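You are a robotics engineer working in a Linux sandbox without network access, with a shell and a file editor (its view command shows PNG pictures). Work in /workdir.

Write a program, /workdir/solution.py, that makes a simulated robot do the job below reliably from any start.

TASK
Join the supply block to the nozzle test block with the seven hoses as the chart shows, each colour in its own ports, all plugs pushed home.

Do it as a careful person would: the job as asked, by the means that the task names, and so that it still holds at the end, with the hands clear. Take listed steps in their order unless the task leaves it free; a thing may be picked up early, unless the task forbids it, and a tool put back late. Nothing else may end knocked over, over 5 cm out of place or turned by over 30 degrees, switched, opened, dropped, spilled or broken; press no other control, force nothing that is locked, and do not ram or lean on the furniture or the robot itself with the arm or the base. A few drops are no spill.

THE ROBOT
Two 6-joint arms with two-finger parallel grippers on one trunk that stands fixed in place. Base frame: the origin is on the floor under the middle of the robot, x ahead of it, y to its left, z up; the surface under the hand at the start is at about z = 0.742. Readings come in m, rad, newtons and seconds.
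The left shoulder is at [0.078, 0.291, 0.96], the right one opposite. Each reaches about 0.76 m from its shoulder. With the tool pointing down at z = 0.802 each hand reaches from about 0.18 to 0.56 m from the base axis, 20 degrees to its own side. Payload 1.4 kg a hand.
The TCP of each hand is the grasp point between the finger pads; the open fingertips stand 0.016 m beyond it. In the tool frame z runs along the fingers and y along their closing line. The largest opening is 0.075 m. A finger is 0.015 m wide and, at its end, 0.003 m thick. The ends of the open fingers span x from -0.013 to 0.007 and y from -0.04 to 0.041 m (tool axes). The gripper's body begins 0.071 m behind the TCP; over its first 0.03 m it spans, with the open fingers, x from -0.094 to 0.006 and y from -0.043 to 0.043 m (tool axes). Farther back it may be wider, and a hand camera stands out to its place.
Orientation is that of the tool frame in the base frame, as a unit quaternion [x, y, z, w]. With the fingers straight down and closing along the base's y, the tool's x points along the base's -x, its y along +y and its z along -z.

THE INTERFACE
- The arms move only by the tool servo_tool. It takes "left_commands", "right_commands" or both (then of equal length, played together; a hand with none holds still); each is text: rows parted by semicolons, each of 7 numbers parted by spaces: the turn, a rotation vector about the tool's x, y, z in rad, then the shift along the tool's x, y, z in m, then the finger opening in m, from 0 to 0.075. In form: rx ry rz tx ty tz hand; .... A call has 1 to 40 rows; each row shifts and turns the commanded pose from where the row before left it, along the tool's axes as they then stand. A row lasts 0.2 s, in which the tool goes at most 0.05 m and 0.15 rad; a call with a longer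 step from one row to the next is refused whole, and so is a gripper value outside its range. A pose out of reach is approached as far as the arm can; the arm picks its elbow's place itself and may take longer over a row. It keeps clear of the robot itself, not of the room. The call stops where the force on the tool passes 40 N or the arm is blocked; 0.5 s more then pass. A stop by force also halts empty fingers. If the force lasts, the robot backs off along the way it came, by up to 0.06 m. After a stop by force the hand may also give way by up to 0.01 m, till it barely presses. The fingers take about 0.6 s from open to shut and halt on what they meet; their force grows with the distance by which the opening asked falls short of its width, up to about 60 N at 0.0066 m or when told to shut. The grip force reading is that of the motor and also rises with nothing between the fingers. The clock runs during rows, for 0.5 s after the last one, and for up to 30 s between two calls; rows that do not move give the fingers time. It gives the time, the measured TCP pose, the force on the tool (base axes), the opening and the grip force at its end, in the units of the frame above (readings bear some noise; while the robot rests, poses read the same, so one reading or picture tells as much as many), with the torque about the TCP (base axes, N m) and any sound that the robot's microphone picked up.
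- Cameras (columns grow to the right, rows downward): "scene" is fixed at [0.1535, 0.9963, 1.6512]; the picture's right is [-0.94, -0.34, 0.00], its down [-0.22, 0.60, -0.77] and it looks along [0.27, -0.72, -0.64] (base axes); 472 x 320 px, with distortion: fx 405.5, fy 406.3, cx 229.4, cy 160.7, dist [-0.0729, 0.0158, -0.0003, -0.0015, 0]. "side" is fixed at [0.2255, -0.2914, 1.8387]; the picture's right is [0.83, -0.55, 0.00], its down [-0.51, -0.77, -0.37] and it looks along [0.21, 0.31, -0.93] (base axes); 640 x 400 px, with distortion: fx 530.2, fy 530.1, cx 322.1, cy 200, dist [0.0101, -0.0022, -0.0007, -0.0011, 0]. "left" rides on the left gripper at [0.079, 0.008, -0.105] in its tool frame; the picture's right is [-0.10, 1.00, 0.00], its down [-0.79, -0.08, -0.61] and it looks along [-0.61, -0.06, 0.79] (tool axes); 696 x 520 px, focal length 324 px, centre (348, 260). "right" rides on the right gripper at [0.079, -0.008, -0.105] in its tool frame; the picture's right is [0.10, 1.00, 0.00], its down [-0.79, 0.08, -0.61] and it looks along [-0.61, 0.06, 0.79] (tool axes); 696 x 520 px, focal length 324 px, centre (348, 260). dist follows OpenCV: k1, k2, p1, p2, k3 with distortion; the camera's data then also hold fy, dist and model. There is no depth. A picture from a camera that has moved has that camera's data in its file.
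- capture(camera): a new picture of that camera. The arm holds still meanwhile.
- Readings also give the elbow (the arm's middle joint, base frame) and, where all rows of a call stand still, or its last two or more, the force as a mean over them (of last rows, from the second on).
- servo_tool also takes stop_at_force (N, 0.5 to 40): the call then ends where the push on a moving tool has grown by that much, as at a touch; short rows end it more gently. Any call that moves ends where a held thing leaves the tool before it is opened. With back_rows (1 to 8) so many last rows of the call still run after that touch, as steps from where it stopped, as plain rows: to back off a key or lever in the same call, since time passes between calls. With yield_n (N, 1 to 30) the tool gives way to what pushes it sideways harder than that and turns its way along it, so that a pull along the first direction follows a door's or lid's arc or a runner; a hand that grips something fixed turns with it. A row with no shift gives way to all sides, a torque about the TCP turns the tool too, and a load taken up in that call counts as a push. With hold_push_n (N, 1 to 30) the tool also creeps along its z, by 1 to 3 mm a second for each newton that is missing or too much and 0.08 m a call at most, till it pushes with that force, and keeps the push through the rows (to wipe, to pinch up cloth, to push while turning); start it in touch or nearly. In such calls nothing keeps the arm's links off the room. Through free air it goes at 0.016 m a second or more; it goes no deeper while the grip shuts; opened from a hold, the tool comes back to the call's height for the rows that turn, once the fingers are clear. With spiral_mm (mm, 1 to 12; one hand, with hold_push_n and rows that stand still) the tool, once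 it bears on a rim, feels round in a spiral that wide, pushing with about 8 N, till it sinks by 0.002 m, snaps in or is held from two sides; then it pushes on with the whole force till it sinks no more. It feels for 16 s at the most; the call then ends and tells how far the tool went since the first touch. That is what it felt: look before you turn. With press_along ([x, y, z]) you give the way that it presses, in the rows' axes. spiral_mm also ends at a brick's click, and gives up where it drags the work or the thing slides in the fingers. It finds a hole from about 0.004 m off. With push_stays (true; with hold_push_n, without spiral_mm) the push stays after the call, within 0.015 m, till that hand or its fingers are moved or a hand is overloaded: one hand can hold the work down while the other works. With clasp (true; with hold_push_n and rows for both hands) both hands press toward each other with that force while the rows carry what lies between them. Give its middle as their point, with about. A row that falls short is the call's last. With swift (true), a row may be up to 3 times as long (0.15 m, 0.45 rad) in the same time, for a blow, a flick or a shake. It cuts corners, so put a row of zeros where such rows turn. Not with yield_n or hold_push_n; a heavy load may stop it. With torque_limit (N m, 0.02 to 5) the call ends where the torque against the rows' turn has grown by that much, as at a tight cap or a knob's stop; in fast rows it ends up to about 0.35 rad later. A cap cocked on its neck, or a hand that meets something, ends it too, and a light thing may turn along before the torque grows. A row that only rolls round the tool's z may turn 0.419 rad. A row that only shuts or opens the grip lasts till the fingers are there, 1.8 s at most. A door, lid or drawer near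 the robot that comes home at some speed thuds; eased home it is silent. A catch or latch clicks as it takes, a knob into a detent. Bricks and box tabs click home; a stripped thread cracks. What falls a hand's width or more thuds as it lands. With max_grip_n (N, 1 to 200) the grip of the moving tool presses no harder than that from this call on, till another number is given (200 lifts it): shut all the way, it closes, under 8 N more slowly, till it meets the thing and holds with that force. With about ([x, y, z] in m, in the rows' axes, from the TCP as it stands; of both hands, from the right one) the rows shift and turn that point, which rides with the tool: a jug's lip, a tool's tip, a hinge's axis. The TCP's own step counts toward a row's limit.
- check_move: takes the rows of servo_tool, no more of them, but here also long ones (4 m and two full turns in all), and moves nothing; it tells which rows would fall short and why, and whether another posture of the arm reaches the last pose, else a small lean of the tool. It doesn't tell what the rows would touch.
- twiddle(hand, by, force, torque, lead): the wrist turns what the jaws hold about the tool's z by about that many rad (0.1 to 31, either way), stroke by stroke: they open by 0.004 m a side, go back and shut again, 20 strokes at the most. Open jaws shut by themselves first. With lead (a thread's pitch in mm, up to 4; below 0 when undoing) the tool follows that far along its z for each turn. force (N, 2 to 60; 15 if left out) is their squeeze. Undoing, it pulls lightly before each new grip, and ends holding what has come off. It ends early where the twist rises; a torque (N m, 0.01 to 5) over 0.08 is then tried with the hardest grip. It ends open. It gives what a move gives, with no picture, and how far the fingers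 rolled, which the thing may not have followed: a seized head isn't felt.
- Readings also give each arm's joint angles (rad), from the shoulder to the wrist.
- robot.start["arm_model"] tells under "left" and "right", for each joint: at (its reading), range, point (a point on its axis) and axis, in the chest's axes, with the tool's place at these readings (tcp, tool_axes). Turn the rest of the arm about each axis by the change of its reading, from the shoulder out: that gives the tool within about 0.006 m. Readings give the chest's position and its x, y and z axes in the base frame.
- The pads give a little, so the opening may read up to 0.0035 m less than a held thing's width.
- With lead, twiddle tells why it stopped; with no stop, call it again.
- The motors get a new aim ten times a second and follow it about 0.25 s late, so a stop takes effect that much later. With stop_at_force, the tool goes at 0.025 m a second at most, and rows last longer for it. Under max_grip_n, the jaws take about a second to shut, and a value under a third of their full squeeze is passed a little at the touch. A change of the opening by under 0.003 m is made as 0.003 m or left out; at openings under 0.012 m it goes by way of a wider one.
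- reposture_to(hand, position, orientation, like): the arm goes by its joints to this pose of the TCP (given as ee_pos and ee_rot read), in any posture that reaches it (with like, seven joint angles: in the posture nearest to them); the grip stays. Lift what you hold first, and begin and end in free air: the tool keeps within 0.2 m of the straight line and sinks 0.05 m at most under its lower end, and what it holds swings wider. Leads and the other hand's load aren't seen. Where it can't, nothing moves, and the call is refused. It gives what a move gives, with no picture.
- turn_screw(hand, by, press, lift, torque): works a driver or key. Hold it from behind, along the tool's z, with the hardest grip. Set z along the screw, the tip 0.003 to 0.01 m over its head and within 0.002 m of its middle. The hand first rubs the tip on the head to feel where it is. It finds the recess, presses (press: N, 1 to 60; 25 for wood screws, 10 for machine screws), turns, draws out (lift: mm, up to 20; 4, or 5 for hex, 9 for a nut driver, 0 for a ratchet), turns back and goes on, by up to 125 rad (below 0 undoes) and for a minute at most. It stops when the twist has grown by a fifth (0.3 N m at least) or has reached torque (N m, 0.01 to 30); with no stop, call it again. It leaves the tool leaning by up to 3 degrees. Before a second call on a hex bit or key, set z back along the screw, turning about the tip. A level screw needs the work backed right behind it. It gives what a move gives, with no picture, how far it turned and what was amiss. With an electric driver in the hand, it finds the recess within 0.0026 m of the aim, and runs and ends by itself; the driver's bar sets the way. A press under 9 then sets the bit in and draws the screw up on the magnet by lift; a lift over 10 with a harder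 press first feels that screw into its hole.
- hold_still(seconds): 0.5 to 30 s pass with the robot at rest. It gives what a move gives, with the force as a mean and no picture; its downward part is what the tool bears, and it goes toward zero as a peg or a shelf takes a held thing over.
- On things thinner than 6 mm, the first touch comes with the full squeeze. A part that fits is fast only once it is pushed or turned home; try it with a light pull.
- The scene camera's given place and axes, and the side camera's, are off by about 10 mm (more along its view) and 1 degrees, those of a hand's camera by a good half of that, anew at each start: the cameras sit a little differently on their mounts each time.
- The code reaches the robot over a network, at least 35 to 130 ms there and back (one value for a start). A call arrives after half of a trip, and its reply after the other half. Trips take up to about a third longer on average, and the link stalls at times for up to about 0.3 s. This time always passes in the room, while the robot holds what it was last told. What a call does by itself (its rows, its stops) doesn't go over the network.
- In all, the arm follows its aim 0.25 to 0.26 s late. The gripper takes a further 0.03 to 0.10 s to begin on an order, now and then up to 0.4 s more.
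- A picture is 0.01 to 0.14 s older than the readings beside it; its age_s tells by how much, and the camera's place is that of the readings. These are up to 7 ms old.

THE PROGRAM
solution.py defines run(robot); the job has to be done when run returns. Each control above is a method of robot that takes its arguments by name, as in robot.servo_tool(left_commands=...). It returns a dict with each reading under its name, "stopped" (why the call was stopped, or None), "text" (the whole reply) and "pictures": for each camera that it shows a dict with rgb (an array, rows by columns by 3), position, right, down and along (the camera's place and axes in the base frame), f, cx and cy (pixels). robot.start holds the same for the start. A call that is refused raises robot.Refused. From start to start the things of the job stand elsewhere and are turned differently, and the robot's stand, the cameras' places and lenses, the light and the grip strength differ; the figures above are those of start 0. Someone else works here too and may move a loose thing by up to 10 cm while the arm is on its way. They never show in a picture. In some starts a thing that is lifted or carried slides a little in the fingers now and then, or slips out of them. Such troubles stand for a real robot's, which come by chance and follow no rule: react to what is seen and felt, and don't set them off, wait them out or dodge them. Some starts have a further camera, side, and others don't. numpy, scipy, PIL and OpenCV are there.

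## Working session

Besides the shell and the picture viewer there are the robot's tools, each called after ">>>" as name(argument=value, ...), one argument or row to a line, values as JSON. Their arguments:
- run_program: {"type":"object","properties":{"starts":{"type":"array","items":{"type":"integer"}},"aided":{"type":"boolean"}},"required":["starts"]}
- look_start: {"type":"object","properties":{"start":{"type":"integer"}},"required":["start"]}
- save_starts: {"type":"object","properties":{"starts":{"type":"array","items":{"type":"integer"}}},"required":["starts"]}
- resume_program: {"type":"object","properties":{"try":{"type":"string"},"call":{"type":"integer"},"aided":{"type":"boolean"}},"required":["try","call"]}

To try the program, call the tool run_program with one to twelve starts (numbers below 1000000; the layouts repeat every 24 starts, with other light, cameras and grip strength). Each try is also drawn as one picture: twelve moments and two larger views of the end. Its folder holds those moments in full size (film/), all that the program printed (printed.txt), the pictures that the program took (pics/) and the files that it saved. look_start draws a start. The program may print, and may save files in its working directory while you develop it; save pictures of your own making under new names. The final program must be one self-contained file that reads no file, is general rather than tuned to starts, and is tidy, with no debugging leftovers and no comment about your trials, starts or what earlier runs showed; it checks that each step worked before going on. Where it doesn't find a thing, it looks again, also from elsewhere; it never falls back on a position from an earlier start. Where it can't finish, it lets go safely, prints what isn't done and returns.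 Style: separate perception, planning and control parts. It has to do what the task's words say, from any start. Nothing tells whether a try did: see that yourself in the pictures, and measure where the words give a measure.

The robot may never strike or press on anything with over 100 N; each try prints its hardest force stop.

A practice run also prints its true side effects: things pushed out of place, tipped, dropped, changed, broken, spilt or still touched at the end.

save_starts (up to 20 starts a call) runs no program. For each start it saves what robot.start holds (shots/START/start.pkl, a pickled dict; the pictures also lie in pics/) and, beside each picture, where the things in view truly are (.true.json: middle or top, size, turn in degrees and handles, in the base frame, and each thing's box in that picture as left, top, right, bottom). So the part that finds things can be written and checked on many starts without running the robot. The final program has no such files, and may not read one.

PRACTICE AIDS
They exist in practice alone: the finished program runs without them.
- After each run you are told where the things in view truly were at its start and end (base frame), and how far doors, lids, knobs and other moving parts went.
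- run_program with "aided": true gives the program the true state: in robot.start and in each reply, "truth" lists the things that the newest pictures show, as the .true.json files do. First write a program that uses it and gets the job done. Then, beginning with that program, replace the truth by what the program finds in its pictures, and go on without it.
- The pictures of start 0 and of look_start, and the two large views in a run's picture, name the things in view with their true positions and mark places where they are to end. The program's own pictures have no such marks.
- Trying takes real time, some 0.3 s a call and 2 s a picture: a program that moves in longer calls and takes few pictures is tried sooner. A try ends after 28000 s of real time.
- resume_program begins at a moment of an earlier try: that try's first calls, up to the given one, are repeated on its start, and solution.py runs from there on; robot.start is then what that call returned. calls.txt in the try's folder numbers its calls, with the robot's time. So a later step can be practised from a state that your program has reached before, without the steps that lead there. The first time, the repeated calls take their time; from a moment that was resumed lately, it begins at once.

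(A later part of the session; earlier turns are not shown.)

>>> run_program(
  starts=[3600,3601,3602,3603,3604,3605,3606,3607,3608,3609,3610,3611],
)

```text
start 3600: the program ran to its end; ended at 911 s after 479 calls; force stops 3, the hardest at 40 N; side effects: none; picture: runs/052_start3600/film.png
truly, at the start (base frame, m): white hose middle [0.526, 0.238, 0.745]; white hose plug middle [0.38, 0.252, 0.747], turned 88.0 degrees; white hose plug middle [0.676, 0.235, 0.747], turned 87.0 degrees; yellow hose middle [0.452, 0.251, 0.744]; yellow hose plug middle [0.304, 0.249, 0.747], turned 91.0 degrees; yellow hose plug middle [0.6, 0.254, 0.747], turned 91.0 degrees; orange hose middle [0.542, 0.156, 0.744]; orange hose plug middle [0.394, 0.166, 0.747], turned 86.0 degrees; orange hose plug middle [0.69, 0.145, 0.747], turned 86.0 degrees; black hose middle [0.452, 0.142, 0.744]; black hose plug middle [0.305, 0.131, 0.747], turned 91.0 degrees; black hose plug middle [0.601, 0.136, 0.747], turned 91.0 degrees; blue hose middle [0.545, -0.198, 0.744]; blue hose plug middle [0.396, -0.199, 0.747], turned 90.0 degrees; blue hose plug middle [0.693, -0.198, 0.747], turned 90.0 degrees; red hose middle [0.479, -0.177, 0.747]
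truly, at the end (base frame, m): white hose middle [0.557, -0.008, 0.862]; white hose plug middle [0.568, 0.057, 0.787], turned 178.0 degrees; white hose plug middle [0.532, -0.067, 0.787], turned -146.0 degrees; yellow hose middle [0.557, -0.015, 0.86]; yellow hose plug middle [0.532, 0.056, 0.788], turned 7.0 degrees; yellow hose plug middle [0.568, -0.067, 0.787], turned -4.0 degrees; orange hose middle [0.478, -0.005, 0.863]; orange hose plug middle [0.496, 0.057, 0.787], turned -3.0 degrees; orange hose plug middle [0.46, -0.067, 0.787], turned -24.0 degrees; black hose middle [0.501, -0.004, 0.847]; black hose plug middle [0.496, -0.067, 0.787], turned -9.0 degrees; black hose plug middle [0.46, 0.058, 0.787], turned 7.0 degrees; blue hose middle [0.407, -0.005, 0.862]; blue hose plug middle [0.388, -0.067, 0.787], turned 171.0 degrees; blue hose plug middle [0.424, 0.057, 0.787], turned 171.0 degrees; red hose middle [0.372, -0.007, 0.862]
All seven hoses are connected.

start 3601: the program ran to its end; ended at 786 s after 408 calls; force stops 2, the hardest at 40 N; side effects: none; picture: runs/052_start3601/film.png
truly, at the start (base frame, m): white hose middle [0.446, 0.278, 0.744]; white hose plug middle [0.298, 0.281, 0.747], turned 89.0 degrees; white hose plug middle [0.594, 0.276, 0.747], turned 89.0 degrees; yellow hose middle [0.516, 0.25, 0.744]; yellow hose plug middle [0.369, 0.239, 0.747], turned 96.0 degrees; yellow hose plug middle [0.664, 0.271, 0.747], turned 96.0 degrees; orange hose middle [0.483, 0.193, 0.744]; orange hose plug middle [0.335, 0.184, 0.747], turned 93.0 degrees; orange hose plug middle [0.631, 0.202, 0.747], turned 93.0 degrees; black hose middle [0.562, 0.176, 0.749]; black hose plug middle [0.416, 0.148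, 0.747], turned 101.0 degrees; black hose plug middle [0.707, 0.205, 0.747], turned 101.0 degrees; blue hose middle [0.542, -0.198, 0.749]; blue hose plug middle [0.394, -0.174, 0.747], turned 74.0 degrees; blue hose plug middle [0.686, -0.229, 0.747], turned 85.0 degrees; red hose middle [0.467, -0.204, 0.744]
truly, at the end (base frame, m): white hose middle [0.551, -0.008, 0.862]; white hose plug middle [0.568, 0.057, 0.787], turned 3.0 degrees; white hose plug middle [0.532, -0.066, 0.787], turned -23.0 degrees; yellow hose middle [0.551, -0.013, 0.861]; yellow hose plug middle [0.532, 0.057, 0.787], turned 5.0 degrees; yellow hose plug middle [0.568, -0.067, 0.787], turned -21.0 degrees; orange hose middle [0.479, -0.007, 0.863]; orange hose plug middle [0.496, 0.057, 0.787], turned -4.0 degrees; orange hose plug middle [0.46, -0.067, 0.787], turned -6.0 degrees; black hose middle [0.48, -0.017, 0.861]; black hose plug middle [0.46, 0.056, 0.787], turned 27.0 degrees; black hose plug middle [0.496, -0.066, 0.787], turned -28.0 degrees; blue hose middle [0.397, 0.006, 0.86]; blue hose plug middle [0.388, -0.067, 0.787], turned 152.0 degrees; blue hose plug middle [0.424, 0.057, 0.787], turned -157.0 degrees; red hose middle [0.37, -0.001, 0.863]
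All seven hoses are connected.

start 3602: the program ran to its end; ended at 870 s after 462 calls; force stops 1, the hardest at 40 N; side effects: none; picture: runs/052_start3602/film.png
truly, at the start (base frame, m): white hose middle [0.428, 0.101, 0.747]; white hose plug middle [0.281, 0.121, 0.747], turned -102.0 degrees; white hose plug middle [0.576, 0.101, 0.747], turned -86.0 degrees; yellow hose middle [0.347, 0.101, 0.751]; yellow hose plug middle [0.199, 0.103, 0.747], turned 89.0 degrees; yellow hose plug middle [0.496, 0.115, 0.748], turned 112.0 degrees; orange hose middle [0.349, 0.057, 0.744]; orange hose plug middle [0.202, 0.074, 0.747], turned 84.0 degrees; orange hose plug middle [0.496, 0.041, 0.747], turned 84.0 degrees; black hose middle [0.361, -0.007, 0.744]; black hose plug middle [0.213, -0.018, 0.747], turned 94.0 degrees; black hose plug middle [0.508, 0.005, 0.747], turned 94.0 degrees; blue hose middle [0.349, -0.176, 0.744]; blue hose plug middle [0.201, -0.196, 0.747], turned 101.0 degrees; blue hose plug middle [0.497, -0.163, 0.747], turned 95.0 degrees; red hose middle [0.375, -0.341, 0.744]
truly, at the end (base frame, m): white hose middle [0.452, -0.161, 0.862]; white hose plug middle [0.468, -0.093, 0.787], turned -162.0 degrees; white hose plug middle [0.432, -0.217, 0.787], turned 150.0 degrees; yellow hose middle [0.443, -0.149, 0.862]; yellow hose plug middle [0.432, -0.093, 0.787], turned -73.0 degrees; yellow hose plug middle [0.468, -0.217, 0.787], turned 52.0 degrees; orange hose middle [0.374, -0.156, 0.862]; orange hose plug middle [0.396, -0.093, 0.787], turned -12.0 degrees; orange hose plug middle [0.36, -0.217, 0.787], turned -7.0 degrees; black hose middle [0.377, -0.162, 0.86]; black hose plug middle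 [0.36, -0.093, 0.787], turned 5.0 degrees; black hose plug middle [0.396, -0.217, 0.787], turned -22.0 degrees; blue hose middle [0.293, -0.165, 0.859]; blue hose plug middle [0.324, -0.093, 0.787], turned 104.0 degrees; blue hose plug middle [0.288, -0.217, 0.787], turned -116.0 degrees; red hose middle [0.271, -0.151, 0.862]
All seven hoses are connected.

start 3603: the program ran to its end; ended at 841 s after 451 calls; force stops 0; side effects: none; picture: runs/052_start3603/film.png
truly, at the start (base frame, m): white hose middle [0.452, 0.277, 0.744]; white hose plug middle [0.304, 0.272, 0.747], turned 92.0 degrees; white hose plug middle [0.6, 0.283, 0.747], turned 92.0 degrees; yellow hose middle [0.562, 0.245, 0.744]; yellow hose plug middle [0.414, 0.234, 0.747], turned 94.0 degrees; yellow hose plug middle [0.71, 0.255, 0.747], turned 94.0 degrees; orange hose middle [0.52, 0.175, 0.744]; orange hose plug middle [0.372, 0.179, 0.747], turned 89.0 degrees; orange hose plug middle [0.668, 0.172, 0.747], turned 89.0 degrees; black hose middle [0.475, 0.136, 0.744]; black hose plug middle [0.326, 0.133, 0.747], turned 90.0 degrees; black hose plug middle [0.623, 0.132, 0.747], turned 90.0 degrees; blue hose middle [0.442, -0.148, 0.744]; blue hose plug middle [0.295, -0.136, 0.747], turned 86.0 degrees; blue hose plug middle [0.591, -0.15, 0.747], turned 87.0 degrees; red hose middle [0.481, -0.197, 0.744]
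truly, at the end (base frame, m): white hose middle [0.55, -0.006, 0.863]; white hose plug middle [0.568, 0.057, 0.787], turned 3.0 degrees; white hose plug middle [0.532, -0.067, 0.787], turned -9.0 degrees; yellow hose middle [0.552, -0.002, 0.86]; yellow hose plug middle [0.532, 0.058, 0.787], turned 21.0 degrees; yellow hose plug middle [0.568, -0.067, 0.787], turned 15.0 degrees; orange hose middle [0.477, -0.005, 0.863]; orange hose plug middle [0.496, 0.057, 0.787], turned 1.0 degrees; orange hose plug middle [0.46, -0.067, 0.787], turned -24.0 degrees; black hose middle [0.484, -0.008, 0.862]; black hose plug middle [0.46, 0.057, 0.787], turned 21.0 degrees; black hose plug middle [0.496, -0.067, 0.787], turned -28.0 degrees; blue hose middle [0.41, -0.012, 0.861]; blue hose plug middle [0.388, -0.067, 0.787], turned 157.0 degrees; blue hose plug middle [0.424, 0.058, 0.787], turned -156.0 degrees; red hose middle [0.371, -0.003, 0.862]
All seven hoses are connected.

start 3604: the program ran to its end; ended at 852 s after 444 calls; force stops 0; side effects: none; picture: runs/052_start3604/film.png
truly, at the start (base frame, m): white hose middle [0.531, 0.272, 0.744]; white hose plug middle [0.383, 0.279, 0.747], turned 87.0 degrees; white hose plug middle [0.679, 0.266, 0.747], turned 87.0 degrees; yellow hose middle [0.411, 0.18, 0.748]; yellow hose plug middle [0.287, 0.097, 0.747], turned -58.0 degrees; yellow hose plug middle [0.528, 0.271, 0.752], turned -51.0 degrees; orange hose middle [0.496, 0.2, 0.744]; orange hose plug middle [0.348, 0.202, 0.747], turned 88.0 degrees; orange hose plug middle [0.644, 0.205, 0.747], turned 93.0 degrees; black hose middle [0.478, 0.161, 0.745]; black hose plug middle [0.33, 0.159, 0.748], turned 90.0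 degrees; black hose plug middle [0.627, 0.166, 0.747], turned 93.0 degrees; blue hose middle [0.535, -0.15, 0.744]; blue hose plug middle [0.388, -0.141, 0.747], turned 84.0 degrees; blue hose plug middle [0.684, -0.147, 0.747], turned 93.0 degrees; red hose middle [0.457, -0.184, 0.744]
truly, at the end (base frame, m): white hose middle [0.55, -0.004, 0.863]; white hose plug middle [0.568, 0.058, 0.787], turned 0.0 degrees; white hose plug middle [0.532, -0.067, 0.787], turned -25.0 degrees; yellow hose middle [0.553, -0.007, 0.862]; yellow hose plug middle [0.532, 0.057, 0.787], turned 161.0 degrees; yellow hose plug middle [0.568, -0.067, 0.787], turned -159.0 degrees; orange hose middle [0.479, -0.006, 0.862]; orange hose plug middle [0.496, 0.057, 0.787], turned -9.0 degrees; orange hose plug middle [0.46, -0.067, 0.787], turned 8.0 degrees; black hose middle [0.475, -0.001, 0.862]; black hose plug middle [0.46, 0.057, 0.787], turned -152.0 degrees; black hose plug middle [0.496, -0.067, 0.787], turned 154.0 degrees; blue hose middle [0.408, -0.01, 0.862]; blue hose plug middle [0.388, -0.067, 0.787], turned 155.0 degrees; blue hose plug middle [0.424, 0.057, 0.787], turned -159.0 degrees; red hose middle [0.373, -0.004, 0.863]
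All seven hoses are connected.

start 3605: the program ran to its end; ended at 793 s after 428 calls; force stops 2, the hardest at 40 N; side effects: none; picture: runs/052_start3605/film.png
truly, at the start (base frame, m): white hose middle [0.565, 0.154, 0.746]; white hose plug middle [0.417, 0.161, 0.748], turned 91.0 degrees; white hose plug middle [0.714, 0.144, 0.747], turned 87.0 degrees; yellow hose middle [0.442, 0.179, 0.744]; yellow hose plug middle [0.293, 0.179, 0.747], turned 90.0 degrees; yellow hose plug middle [0.59, 0.179, 0.747], turned 90.0 degrees; orange hose middle [0.452, 0.148, 0.745]; orange hose plug middle [0.304, 0.141, 0.747], turned 92.0 degrees; orange hose plug middle [0.6, 0.159, 0.753], turned 95.0 degrees; black hose middle [0.519, 0.098, 0.744]; black hose plug middle [0.371, 0.105, 0.747], turned 87.0 degrees; black hose plug middle [0.667, 0.091, 0.747], turned 87.0 degrees; blue hose middle [0.432, -0.188, 0.744]; blue hose plug middle [0.288, -0.172, 0.747], turned 82.0 degrees; blue hose plug middle [0.585, -0.192, 0.747], turned 84.0 degrees; red hose middle [0.498, -0.251, 0.744]
truly, at the end (base frame, m): white hose middle [0.55, -0.053, 0.862]; white hose plug middle [0.568, 0.008, 0.787], turned -15.0 degrees; white hose plug middle [0.532, -0.117, 0.787], turned -23.0 degrees; yellow hose middle [0.556, -0.064, 0.861]; yellow hose plug middle [0.532, 0.007, 0.787], turned 7.0 degrees; yellow hose plug middle [0.568, -0.117, 0.787], turned -13.0 degrees; orange hose middle [0.479, -0.058, 0.862]; orange hose plug middle [0.496, 0.007, 0.787], turned 1.0 degrees; orange hose plug middle [0.46, -0.117, 0.787], turned -9.0 degrees; black hose middle [0.484, -0.063, 0.861]; black hose plug middle [0.46, 0.006,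 0.787], turned 5.0 degrees; black hose plug middle [0.496, -0.117, 0.787], turned -14.0 degrees; blue hose middle [0.41, -0.06, 0.861]; blue hose plug middle [0.387, -0.117, 0.787], turned -163.0 degrees; blue hose plug middle [0.424, 0.007, 0.787], turned 180.0 degrees; red hose middle [0.371, -0.053, 0.862]
All seven hoses are connected.

start 3606: the program ran to its end; ended at 888 s after 476 calls; force stops 0; side effects: none; picture: runs/052_start3606/film.png
truly, at the start (base frame, m): white hose middle [0.479, 0.296, 0.751]; white hose plug middle [0.334, 0.325, 0.747], turned 78.0 degrees; white hose plug middle [0.624, 0.266, 0.747], turned 78.0 degrees; yellow hose middle [0.401, 0.287, 0.744]; yellow hose plug middle [0.253, 0.283, 0.747], turned 92.0 degrees; yellow hose plug middle [0.549, 0.292, 0.747], turned 92.0 degrees; orange hose middle [0.506, 0.188, 0.746]; orange hose plug middle [0.367, 0.238, 0.747], turned 75.0 degrees; orange hose plug middle [0.65, 0.148, 0.747], turned 71.0 degrees; black hose middle [0.415, 0.202, 0.744]; black hose plug middle [0.267, 0.206, 0.747], turned 88.0 degrees; black hose plug middle [0.564, 0.197, 0.747], turned 88.0 degrees; blue hose middle [0.486, -0.116, 0.744]; blue hose plug middle [0.338, -0.114, 0.747], turned 89.0 degrees; blue hose plug middle [0.634, -0.118, 0.747], turned 89.0 degrees; red hose middle [0.5, -0.169, 0.744]
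truly, at the end (base frame, m): white hose middle [0.496, 0.037, 0.86]; white hose plug middle [0.518, 0.108, 0.787], turned 75.0 degrees; white hose plug middle [0.482, -0.017, 0.787], turned -72.0 degrees; yellow hose middle [0.507, 0.036, 0.861]; yellow hose plug middle [0.482, 0.107, 0.787], turned 12.0 degrees; yellow hose plug middle [0.518, -0.016, 0.787], turned -12.0 degrees; orange hose middle [0.428, 0.046, 0.865]; orange hose plug middle [0.446, 0.108, 0.787], turned -62.0 degrees; orange hose plug middle [0.41, -0.016, 0.787], turned 75.0 degrees; black hose middle [0.435, 0.036, 0.861]; black hose plug middle [0.41, 0.107, 0.787], turned 35.0 degrees; black hose plug middle [0.446, -0.017, 0.787], turned -23.0 degrees; blue hose middle [0.357, 0.049, 0.862]; blue hose plug middle [0.338, -0.017, 0.787], turned 177.0 degrees; blue hose plug middle [0.374, 0.107, 0.787], turned 159.0 degrees; red hose middle [0.319, 0.05, 0.862]
Setback: stopped in row 4 (left hand): the held thing left the tool; the commanded pose is now the measured one.
All seven hoses are connected.

start 3607: the program ran to its end; ended at 738 s after 382 calls; force stops 1, the hardest at 40 N; side effects: none; picture: runs/052_start3607/film.png
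truly, at the start (base frame, m): white hose middle [0.483, 0.147, 0.744]; white hose plug middle [0.335, 0.157, 0.747], turned 86.0 degrees; white hose plug middle [0.631, 0.136, 0.747], turned 86.0 degrees; yellow hose middle [0.483, 0.074, 0.744]; yellow hose plug middle [0.34, 0.116, 0.747], turned 74.0 degrees; yellow hose plug middle [0.625, 0.032, 0.747], turned 73.0 degrees; orange hose middle [0.398, 0.122, 0.744]; orange hose plug middle [0.254, 0.157, 0.747], turned 77.0 degrees; orange hose plug middle [0.542, 0.088, 0.747], turned 77.0 degrees; black hose middle [0.386, 0.043, 0.744]; black hose plug middle [0.239, 0.057, 0.747], turned 85.0 degrees; black hose plug middle [0.534, 0.03, 0.747], turned 85.0 degrees; blue hose middle [0.478, -0.264, 0.744]; blue hose plug middle [0.33, -0.251, 0.747], turned 85.0 degrees; blue hose plug middle [0.625, -0.278, 0.747], turned 85.0 degrees; red hose middle [0.413, -0.308, 0.744]
truly, at the end (base frame, m): white hose middle [0.501, -0.109, 0.862]; white hose plug middle [0.518, -0.043, 0.787], turned 5.0 degrees; white hose plug middle [0.482, -0.167, 0.787], turned -14.0 degrees; yellow hose middle [0.506, -0.113, 0.862]; yellow hose plug middle [0.482, -0.044, 0.787], turned 18.0 degrees; yellow hose plug middle [0.518, -0.167, 0.787], turned -11.0 degrees; orange hose middle [0.428, -0.107, 0.863]; orange hose plug middle [0.446, -0.043, 0.787], turned 3.0 degrees; orange hose plug middle [0.41, -0.167, 0.787], turned -11.0 degrees; black hose middle [0.432, -0.111, 0.862]; black hose plug middle [0.41, -0.044, 0.787], turned -16.0 degrees; black hose plug middle [0.446, -0.167, 0.787], turned 3.0 degrees; blue hose middle [0.359, -0.104, 0.862]; blue hose plug middle [0.338, -0.167, 0.787], turned 142.0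 degrees; blue hose plug middle [0.374, -0.043, 0.787], turned 160.0 degrees; red hose middle [0.321, -0.102, 0.862]
All seven hoses are connected.

start 3608: the program ran to its end; ended at 850 s after 443 calls; force stops 0; side effects: none; picture: runs/052_start3608/film.png
truly, at the start (base frame, m): white hose middle [0.545, 0.275, 0.746]; white hose plug middle [0.401, 0.313, 0.748], turned 76.0 degrees; white hose plug middle [0.689, 0.239, 0.747], turned 77.0 degrees; yellow hose middle [0.455, 0.295, 0.744]; yellow hose plug middle [0.307, 0.299, 0.747], turned 88.0 degrees; yellow hose plug middle [0.604, 0.291, 0.747], turned 88.0 degrees; orange hose middle [0.467, 0.255, 0.744]; orange hose plug middle [0.319, 0.265, 0.747], turned 86.0 degrees; orange hose plug middle [0.615, 0.245, 0.747], turned 86.0 degrees; black hose middle [0.445, 0.21, 0.744]; black hose plug middle [0.297, 0.22, 0.747], turned 86.0 degrees; black hose plug middle [0.593, 0.201, 0.747], turned 86.0 degrees; blue hose middle [0.466, -0.095, 0.744]; blue hose plug middle [0.319, -0.088, 0.747], turned 90.0 degrees; blue hose plug middle [0.615, -0.094, 0.747], turned 89.0 degrees; red hose middle [0.514, -0.192, 0.747]
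truly, at the end (base frame, m): white hose middle [0.552, 0.04, 0.861]; white hose plug middle [0.568, 0.107, 0.787], turned 161.0 degrees; white hose plug middle [0.532, -0.017, 0.787], turned -149.0 degrees; yellow hose middle [0.556, 0.036, 0.86]; yellow hose plug middle [0.532, 0.107, 0.787], turned 5.0 degrees; yellow hose plug middle [0.568, -0.017, 0.787], turned -6.0 degrees; orange hose middle [0.477, 0.044, 0.863]; orange hose plug middle [0.496, 0.108, 0.787], turned 7.0 degrees; orange hose plug middle [0.46, -0.016, 0.787], turned -6.0 degrees; black hose middle [0.48, 0.032, 0.859]; black hose plug middle [0.46, 0.107, 0.787], turned 4.0 degrees; black hose plug middle [0.496, -0.017, 0.787], turned -7.0 degrees; blue hose middle [0.422, 0.044, 0.853]; blue hose plug middle [0.424, 0.107, 0.787], turned 115.0 degrees; blue hose plug middle [0.388, -0.016, 0.787], turned 161.0 degrees; red hose middle [0.369, 0.045, 0.863]
All seven hoses are connected.

start 3609: the program ran to its end; ended at 818 s after 448 calls; force stops 1, the hardest at 40 N; side effects: none; picture: runs/052_start3609/film.png
truly, at the start (base frame, m): white hose middle [0.526, 0.23, 0.744]; white hose plug middle [0.378, 0.227, 0.747], turned 91.0 degrees; white hose plug middle [0.674, 0.233, 0.747], turned 91.0 degrees; yellow hose middle [0.44, 0.195, 0.744]; yellow hose plug middle [0.292, 0.191, 0.747], turned 92.0 degrees; yellow hose plug middle [0.588, 0.2, 0.747], turned 92.0 degrees; orange hose middle [0.447, 0.161, 0.744]; orange hose plug middle [0.299, 0.16, 0.747], turned 90.0 degrees; orange hose plug middle [0.595, 0.162, 0.747], turned 90.0 degrees; black hose middle [0.498, 0.105, 0.744]; black hose plug middle [0.351, 0.119, 0.747], turned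 84.0 degrees; black hose plug middle [0.646, 0.09, 0.747], turned 84.0 degrees; blue hose middle [0.468, -0.209, 0.744]; blue hose plug middle [0.32, -0.213, 0.747], turned 91.0 degrees; blue hose plug middle [0.616, -0.206, 0.747], turned 91.0 degrees; red hose middle [0.476, -0.257, 0.744]
truly, at the end (base frame, m): white hose middle [0.553, -0.057, 0.862]; white hose plug middle [0.568, 0.008, 0.787], turned 17.0 degrees; white hose plug middle [0.532, -0.117, 0.787], turned -29.0 degrees; yellow hose middle [0.556, -0.061, 0.861]; yellow hose plug middle [0.532, 0.007, 0.787], turned 7.0 degrees; yellow hose plug middle [0.568, -0.117, 0.787], turned -5.0 degrees; orange hose middle [0.478, -0.056, 0.863]; orange hose plug middle [0.496, 0.007, 0.787], turned 1.0 degrees; orange hose plug middle [0.46, -0.117, 0.787], turned 4.0 degrees; black hose middle [0.482, -0.056, 0.861]; black hose plug middle [0.46, 0.007, 0.787], turned 11.0 degrees; black hose plug middle [0.496, -0.117, 0.787], turned -24.0 degrees; blue hose middle [0.408, -0.052, 0.862]; blue hose plug middle [0.388, -0.117, 0.787], turned 170.0 degrees; blue hose plug middle [0.424, 0.007, 0.787], turned 161.0 degrees; red hose middle [0.369, -0.051, 0.862]
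All seven hoses are connected.

start 3610: the program ran to its end; ended at 765 s after 406 calls; force stops 0; side effects: none; picture: runs/052_start3610/film.png
truly, at the start (base frame, m): white hose middle [0.403, 0.277, 0.744]; white hose plug middle [0.255, 0.273, 0.747], turned 92.0 degrees; white hose plug middle [0.551, 0.281, 0.747], turned 92.0 degrees; yellow hose middle [0.424, 0.237, 0.744]; yellow hose plug middle [0.275, 0.232, 0.747], turned 92.0 degrees; yellow hose plug middle [0.572, 0.241, 0.747], turned 92.0 degrees; orange hose middle [0.416, 0.19, 0.744]; orange hose plug middle [0.268, 0.196, 0.747], turned 88.0 degrees; orange hose plug middle [0.564, 0.184, 0.747], turned 88.0 degrees; black hose middle [0.429, 0.147, 0.744]; black hose plug middle [0.28, 0.14, 0.747], turned 92.0 degrees; black hose plug middle [0.577, 0.153, 0.747], turned 92.0 degrees; blue hose middle [0.385, -0.176, 0.744]; blue hose plug middle [0.237, -0.174, 0.747], turned 89.0 degrees; blue hose plug middle [0.533, -0.178, 0.747], turned 89.0 degrees; red hose middle [0.412, -0.209, 0.744]
truly, at the end (base frame, m): white hose middle [0.501, -0.006, 0.862]; white hose plug middle [0.518, 0.058, 0.787], turned 6.0 degrees; white hose plug middle [0.482, -0.067, 0.787], turned 8.0 degrees; yellow hose middle [0.504, -0.012, 0.861]; yellow hose plug middle [0.482, 0.057, 0.787], turned 3.0 degrees; yellow hose plug middle [0.518, -0.067, 0.787], turned 7.0 degrees; orange hose middle [0.429, -0.006, 0.863]; orange hose plug middle [0.446, 0.058, 0.787], turned 6.0 degrees; orange hose plug middle [0.41, -0.067, 0.787], turned 5.0 degrees; black hose middle [0.434, -0.012, 0.861]; black hose plug middle [0.41, 0.057, 0.787], turned 18.0 degrees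; black hose plug middle [0.446, -0.066, 0.787], turned -5.0 degrees; blue hose middle [0.358, 0.001, 0.862]; blue hose plug middle [0.338, -0.067, 0.787], turned 177.0 degrees; blue hose plug middle [0.375, 0.058, 0.787], turned 150.0 degrees; red hose middle [0.322, -0.002, 0.862]
All seven hoses are connected.

start 3611: the program ran to its end; ended at 793 s after 407 calls; force stops 1, the hardest at 40 N; side effects: none; picture: runs/052_start3611/film.png
truly, at the start (base frame, m): white hose middle [0.362, 0.335, 0.744]; white hose plug middle [0.214, 0.335, 0.747], turned 90.0 degrees; white hose plug middle [0.51, 0.335, 0.747], turned 90.0 degrees; yellow hose middle [0.491, 0.297, 0.744]; yellow hose plug middle [0.344, 0.282, 0.747], turned 95.0 degrees; yellow hose plug middle [0.639, 0.311, 0.747], turned 95.0 degrees; orange hose middle [0.362, 0.253, 0.744]; orange hose plug middle [0.214, 0.266, 0.747], turned 85.0 degrees; orange hose plug middle [0.509, 0.239, 0.747], turned 85.0 degrees; black hose middle [0.386, 0.207, 0.744]; black hose plug middle [0.237, 0.211, 0.747], turned 89.0 degrees; black hose plug middle [0.534, 0.204, 0.747], turned 89.0 degrees; blue hose middle [0.368, -0.105, 0.744]; blue hose plug middle [0.22, -0.114, 0.747], turned 93.0 degrees; blue hose plug middle [0.516, -0.097, 0.747], turned 93.0 degrees; red hose middle [0.435, -0.176, 0.744]
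truly, at the end (base frame, m): white hose middle [0.451, 0.042, 0.862]; white hose plug middle [0.468, 0.107, 0.787], turned 3.0 degrees; white hose plug middle [0.432, -0.016, 0.787], turned -23.0 degrees; yellow hose middle [0.457, 0.036, 0.861]; yellow hose plug middle [0.432, 0.107, 0.787], turned 8.0 degrees; yellow hose plug middle [0.468, -0.017, 0.787], turned -20.0 degrees; orange hose middle [0.379, 0.042, 0.862]; orange hose plug middle [0.396, 0.107, 0.787], turned 0.0 degrees; orange hose plug middle [0.36, -0.017, 0.787], turned -20.0 degrees; black hose middle [0.384, 0.036, 0.861]; black hose plug middle [0.36, 0.106, 0.787], turned 1.0 degrees; black hose plug middle [0.396, -0.017, 0.787], turned -20.0 degrees; blue hose middle [0.308, 0.05, 0.862]; blue hose plug middle [0.288, -0.017, 0.787], turned -149.0 degrees; blue hose plug middle [0.324, 0.107, 0.787], turned 156.0 degrees; red hose middle [0.267, 0.053, 0.862]
All seven hoses are connected.
```

```bash
cd /workdir; md5sum solution.py; wc -l solution.py; cd dev; export OMP_NUM_THREADS=1; python3 fin.py '052*' | head -20; cat fin.py | head -50
```

```text
7c8475082ec640aea21a028b316bc58f  solution.py
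1789 solution.py
"""fin.py pat : last left and right pictures of each run"""
from ld import *
ims=[];lab=[]
for d in sorted(glob.glob('/workdir/runs/'+sys.argv[1])):
    for h in HANDS:
        f=sorted(glob.glob(d+'/pics/*_%s.png'%h),key=lambda f:int(os.path.basename(f).split('_')[0]))[-2]
        ims.append(cv2.imread(f)[::-1,::-1][250:500,100:600].copy()); lab.append(d.split('start')[-1])
mont(ims,4,'/workdir/v/a.png',0.8,labels=lab)
```

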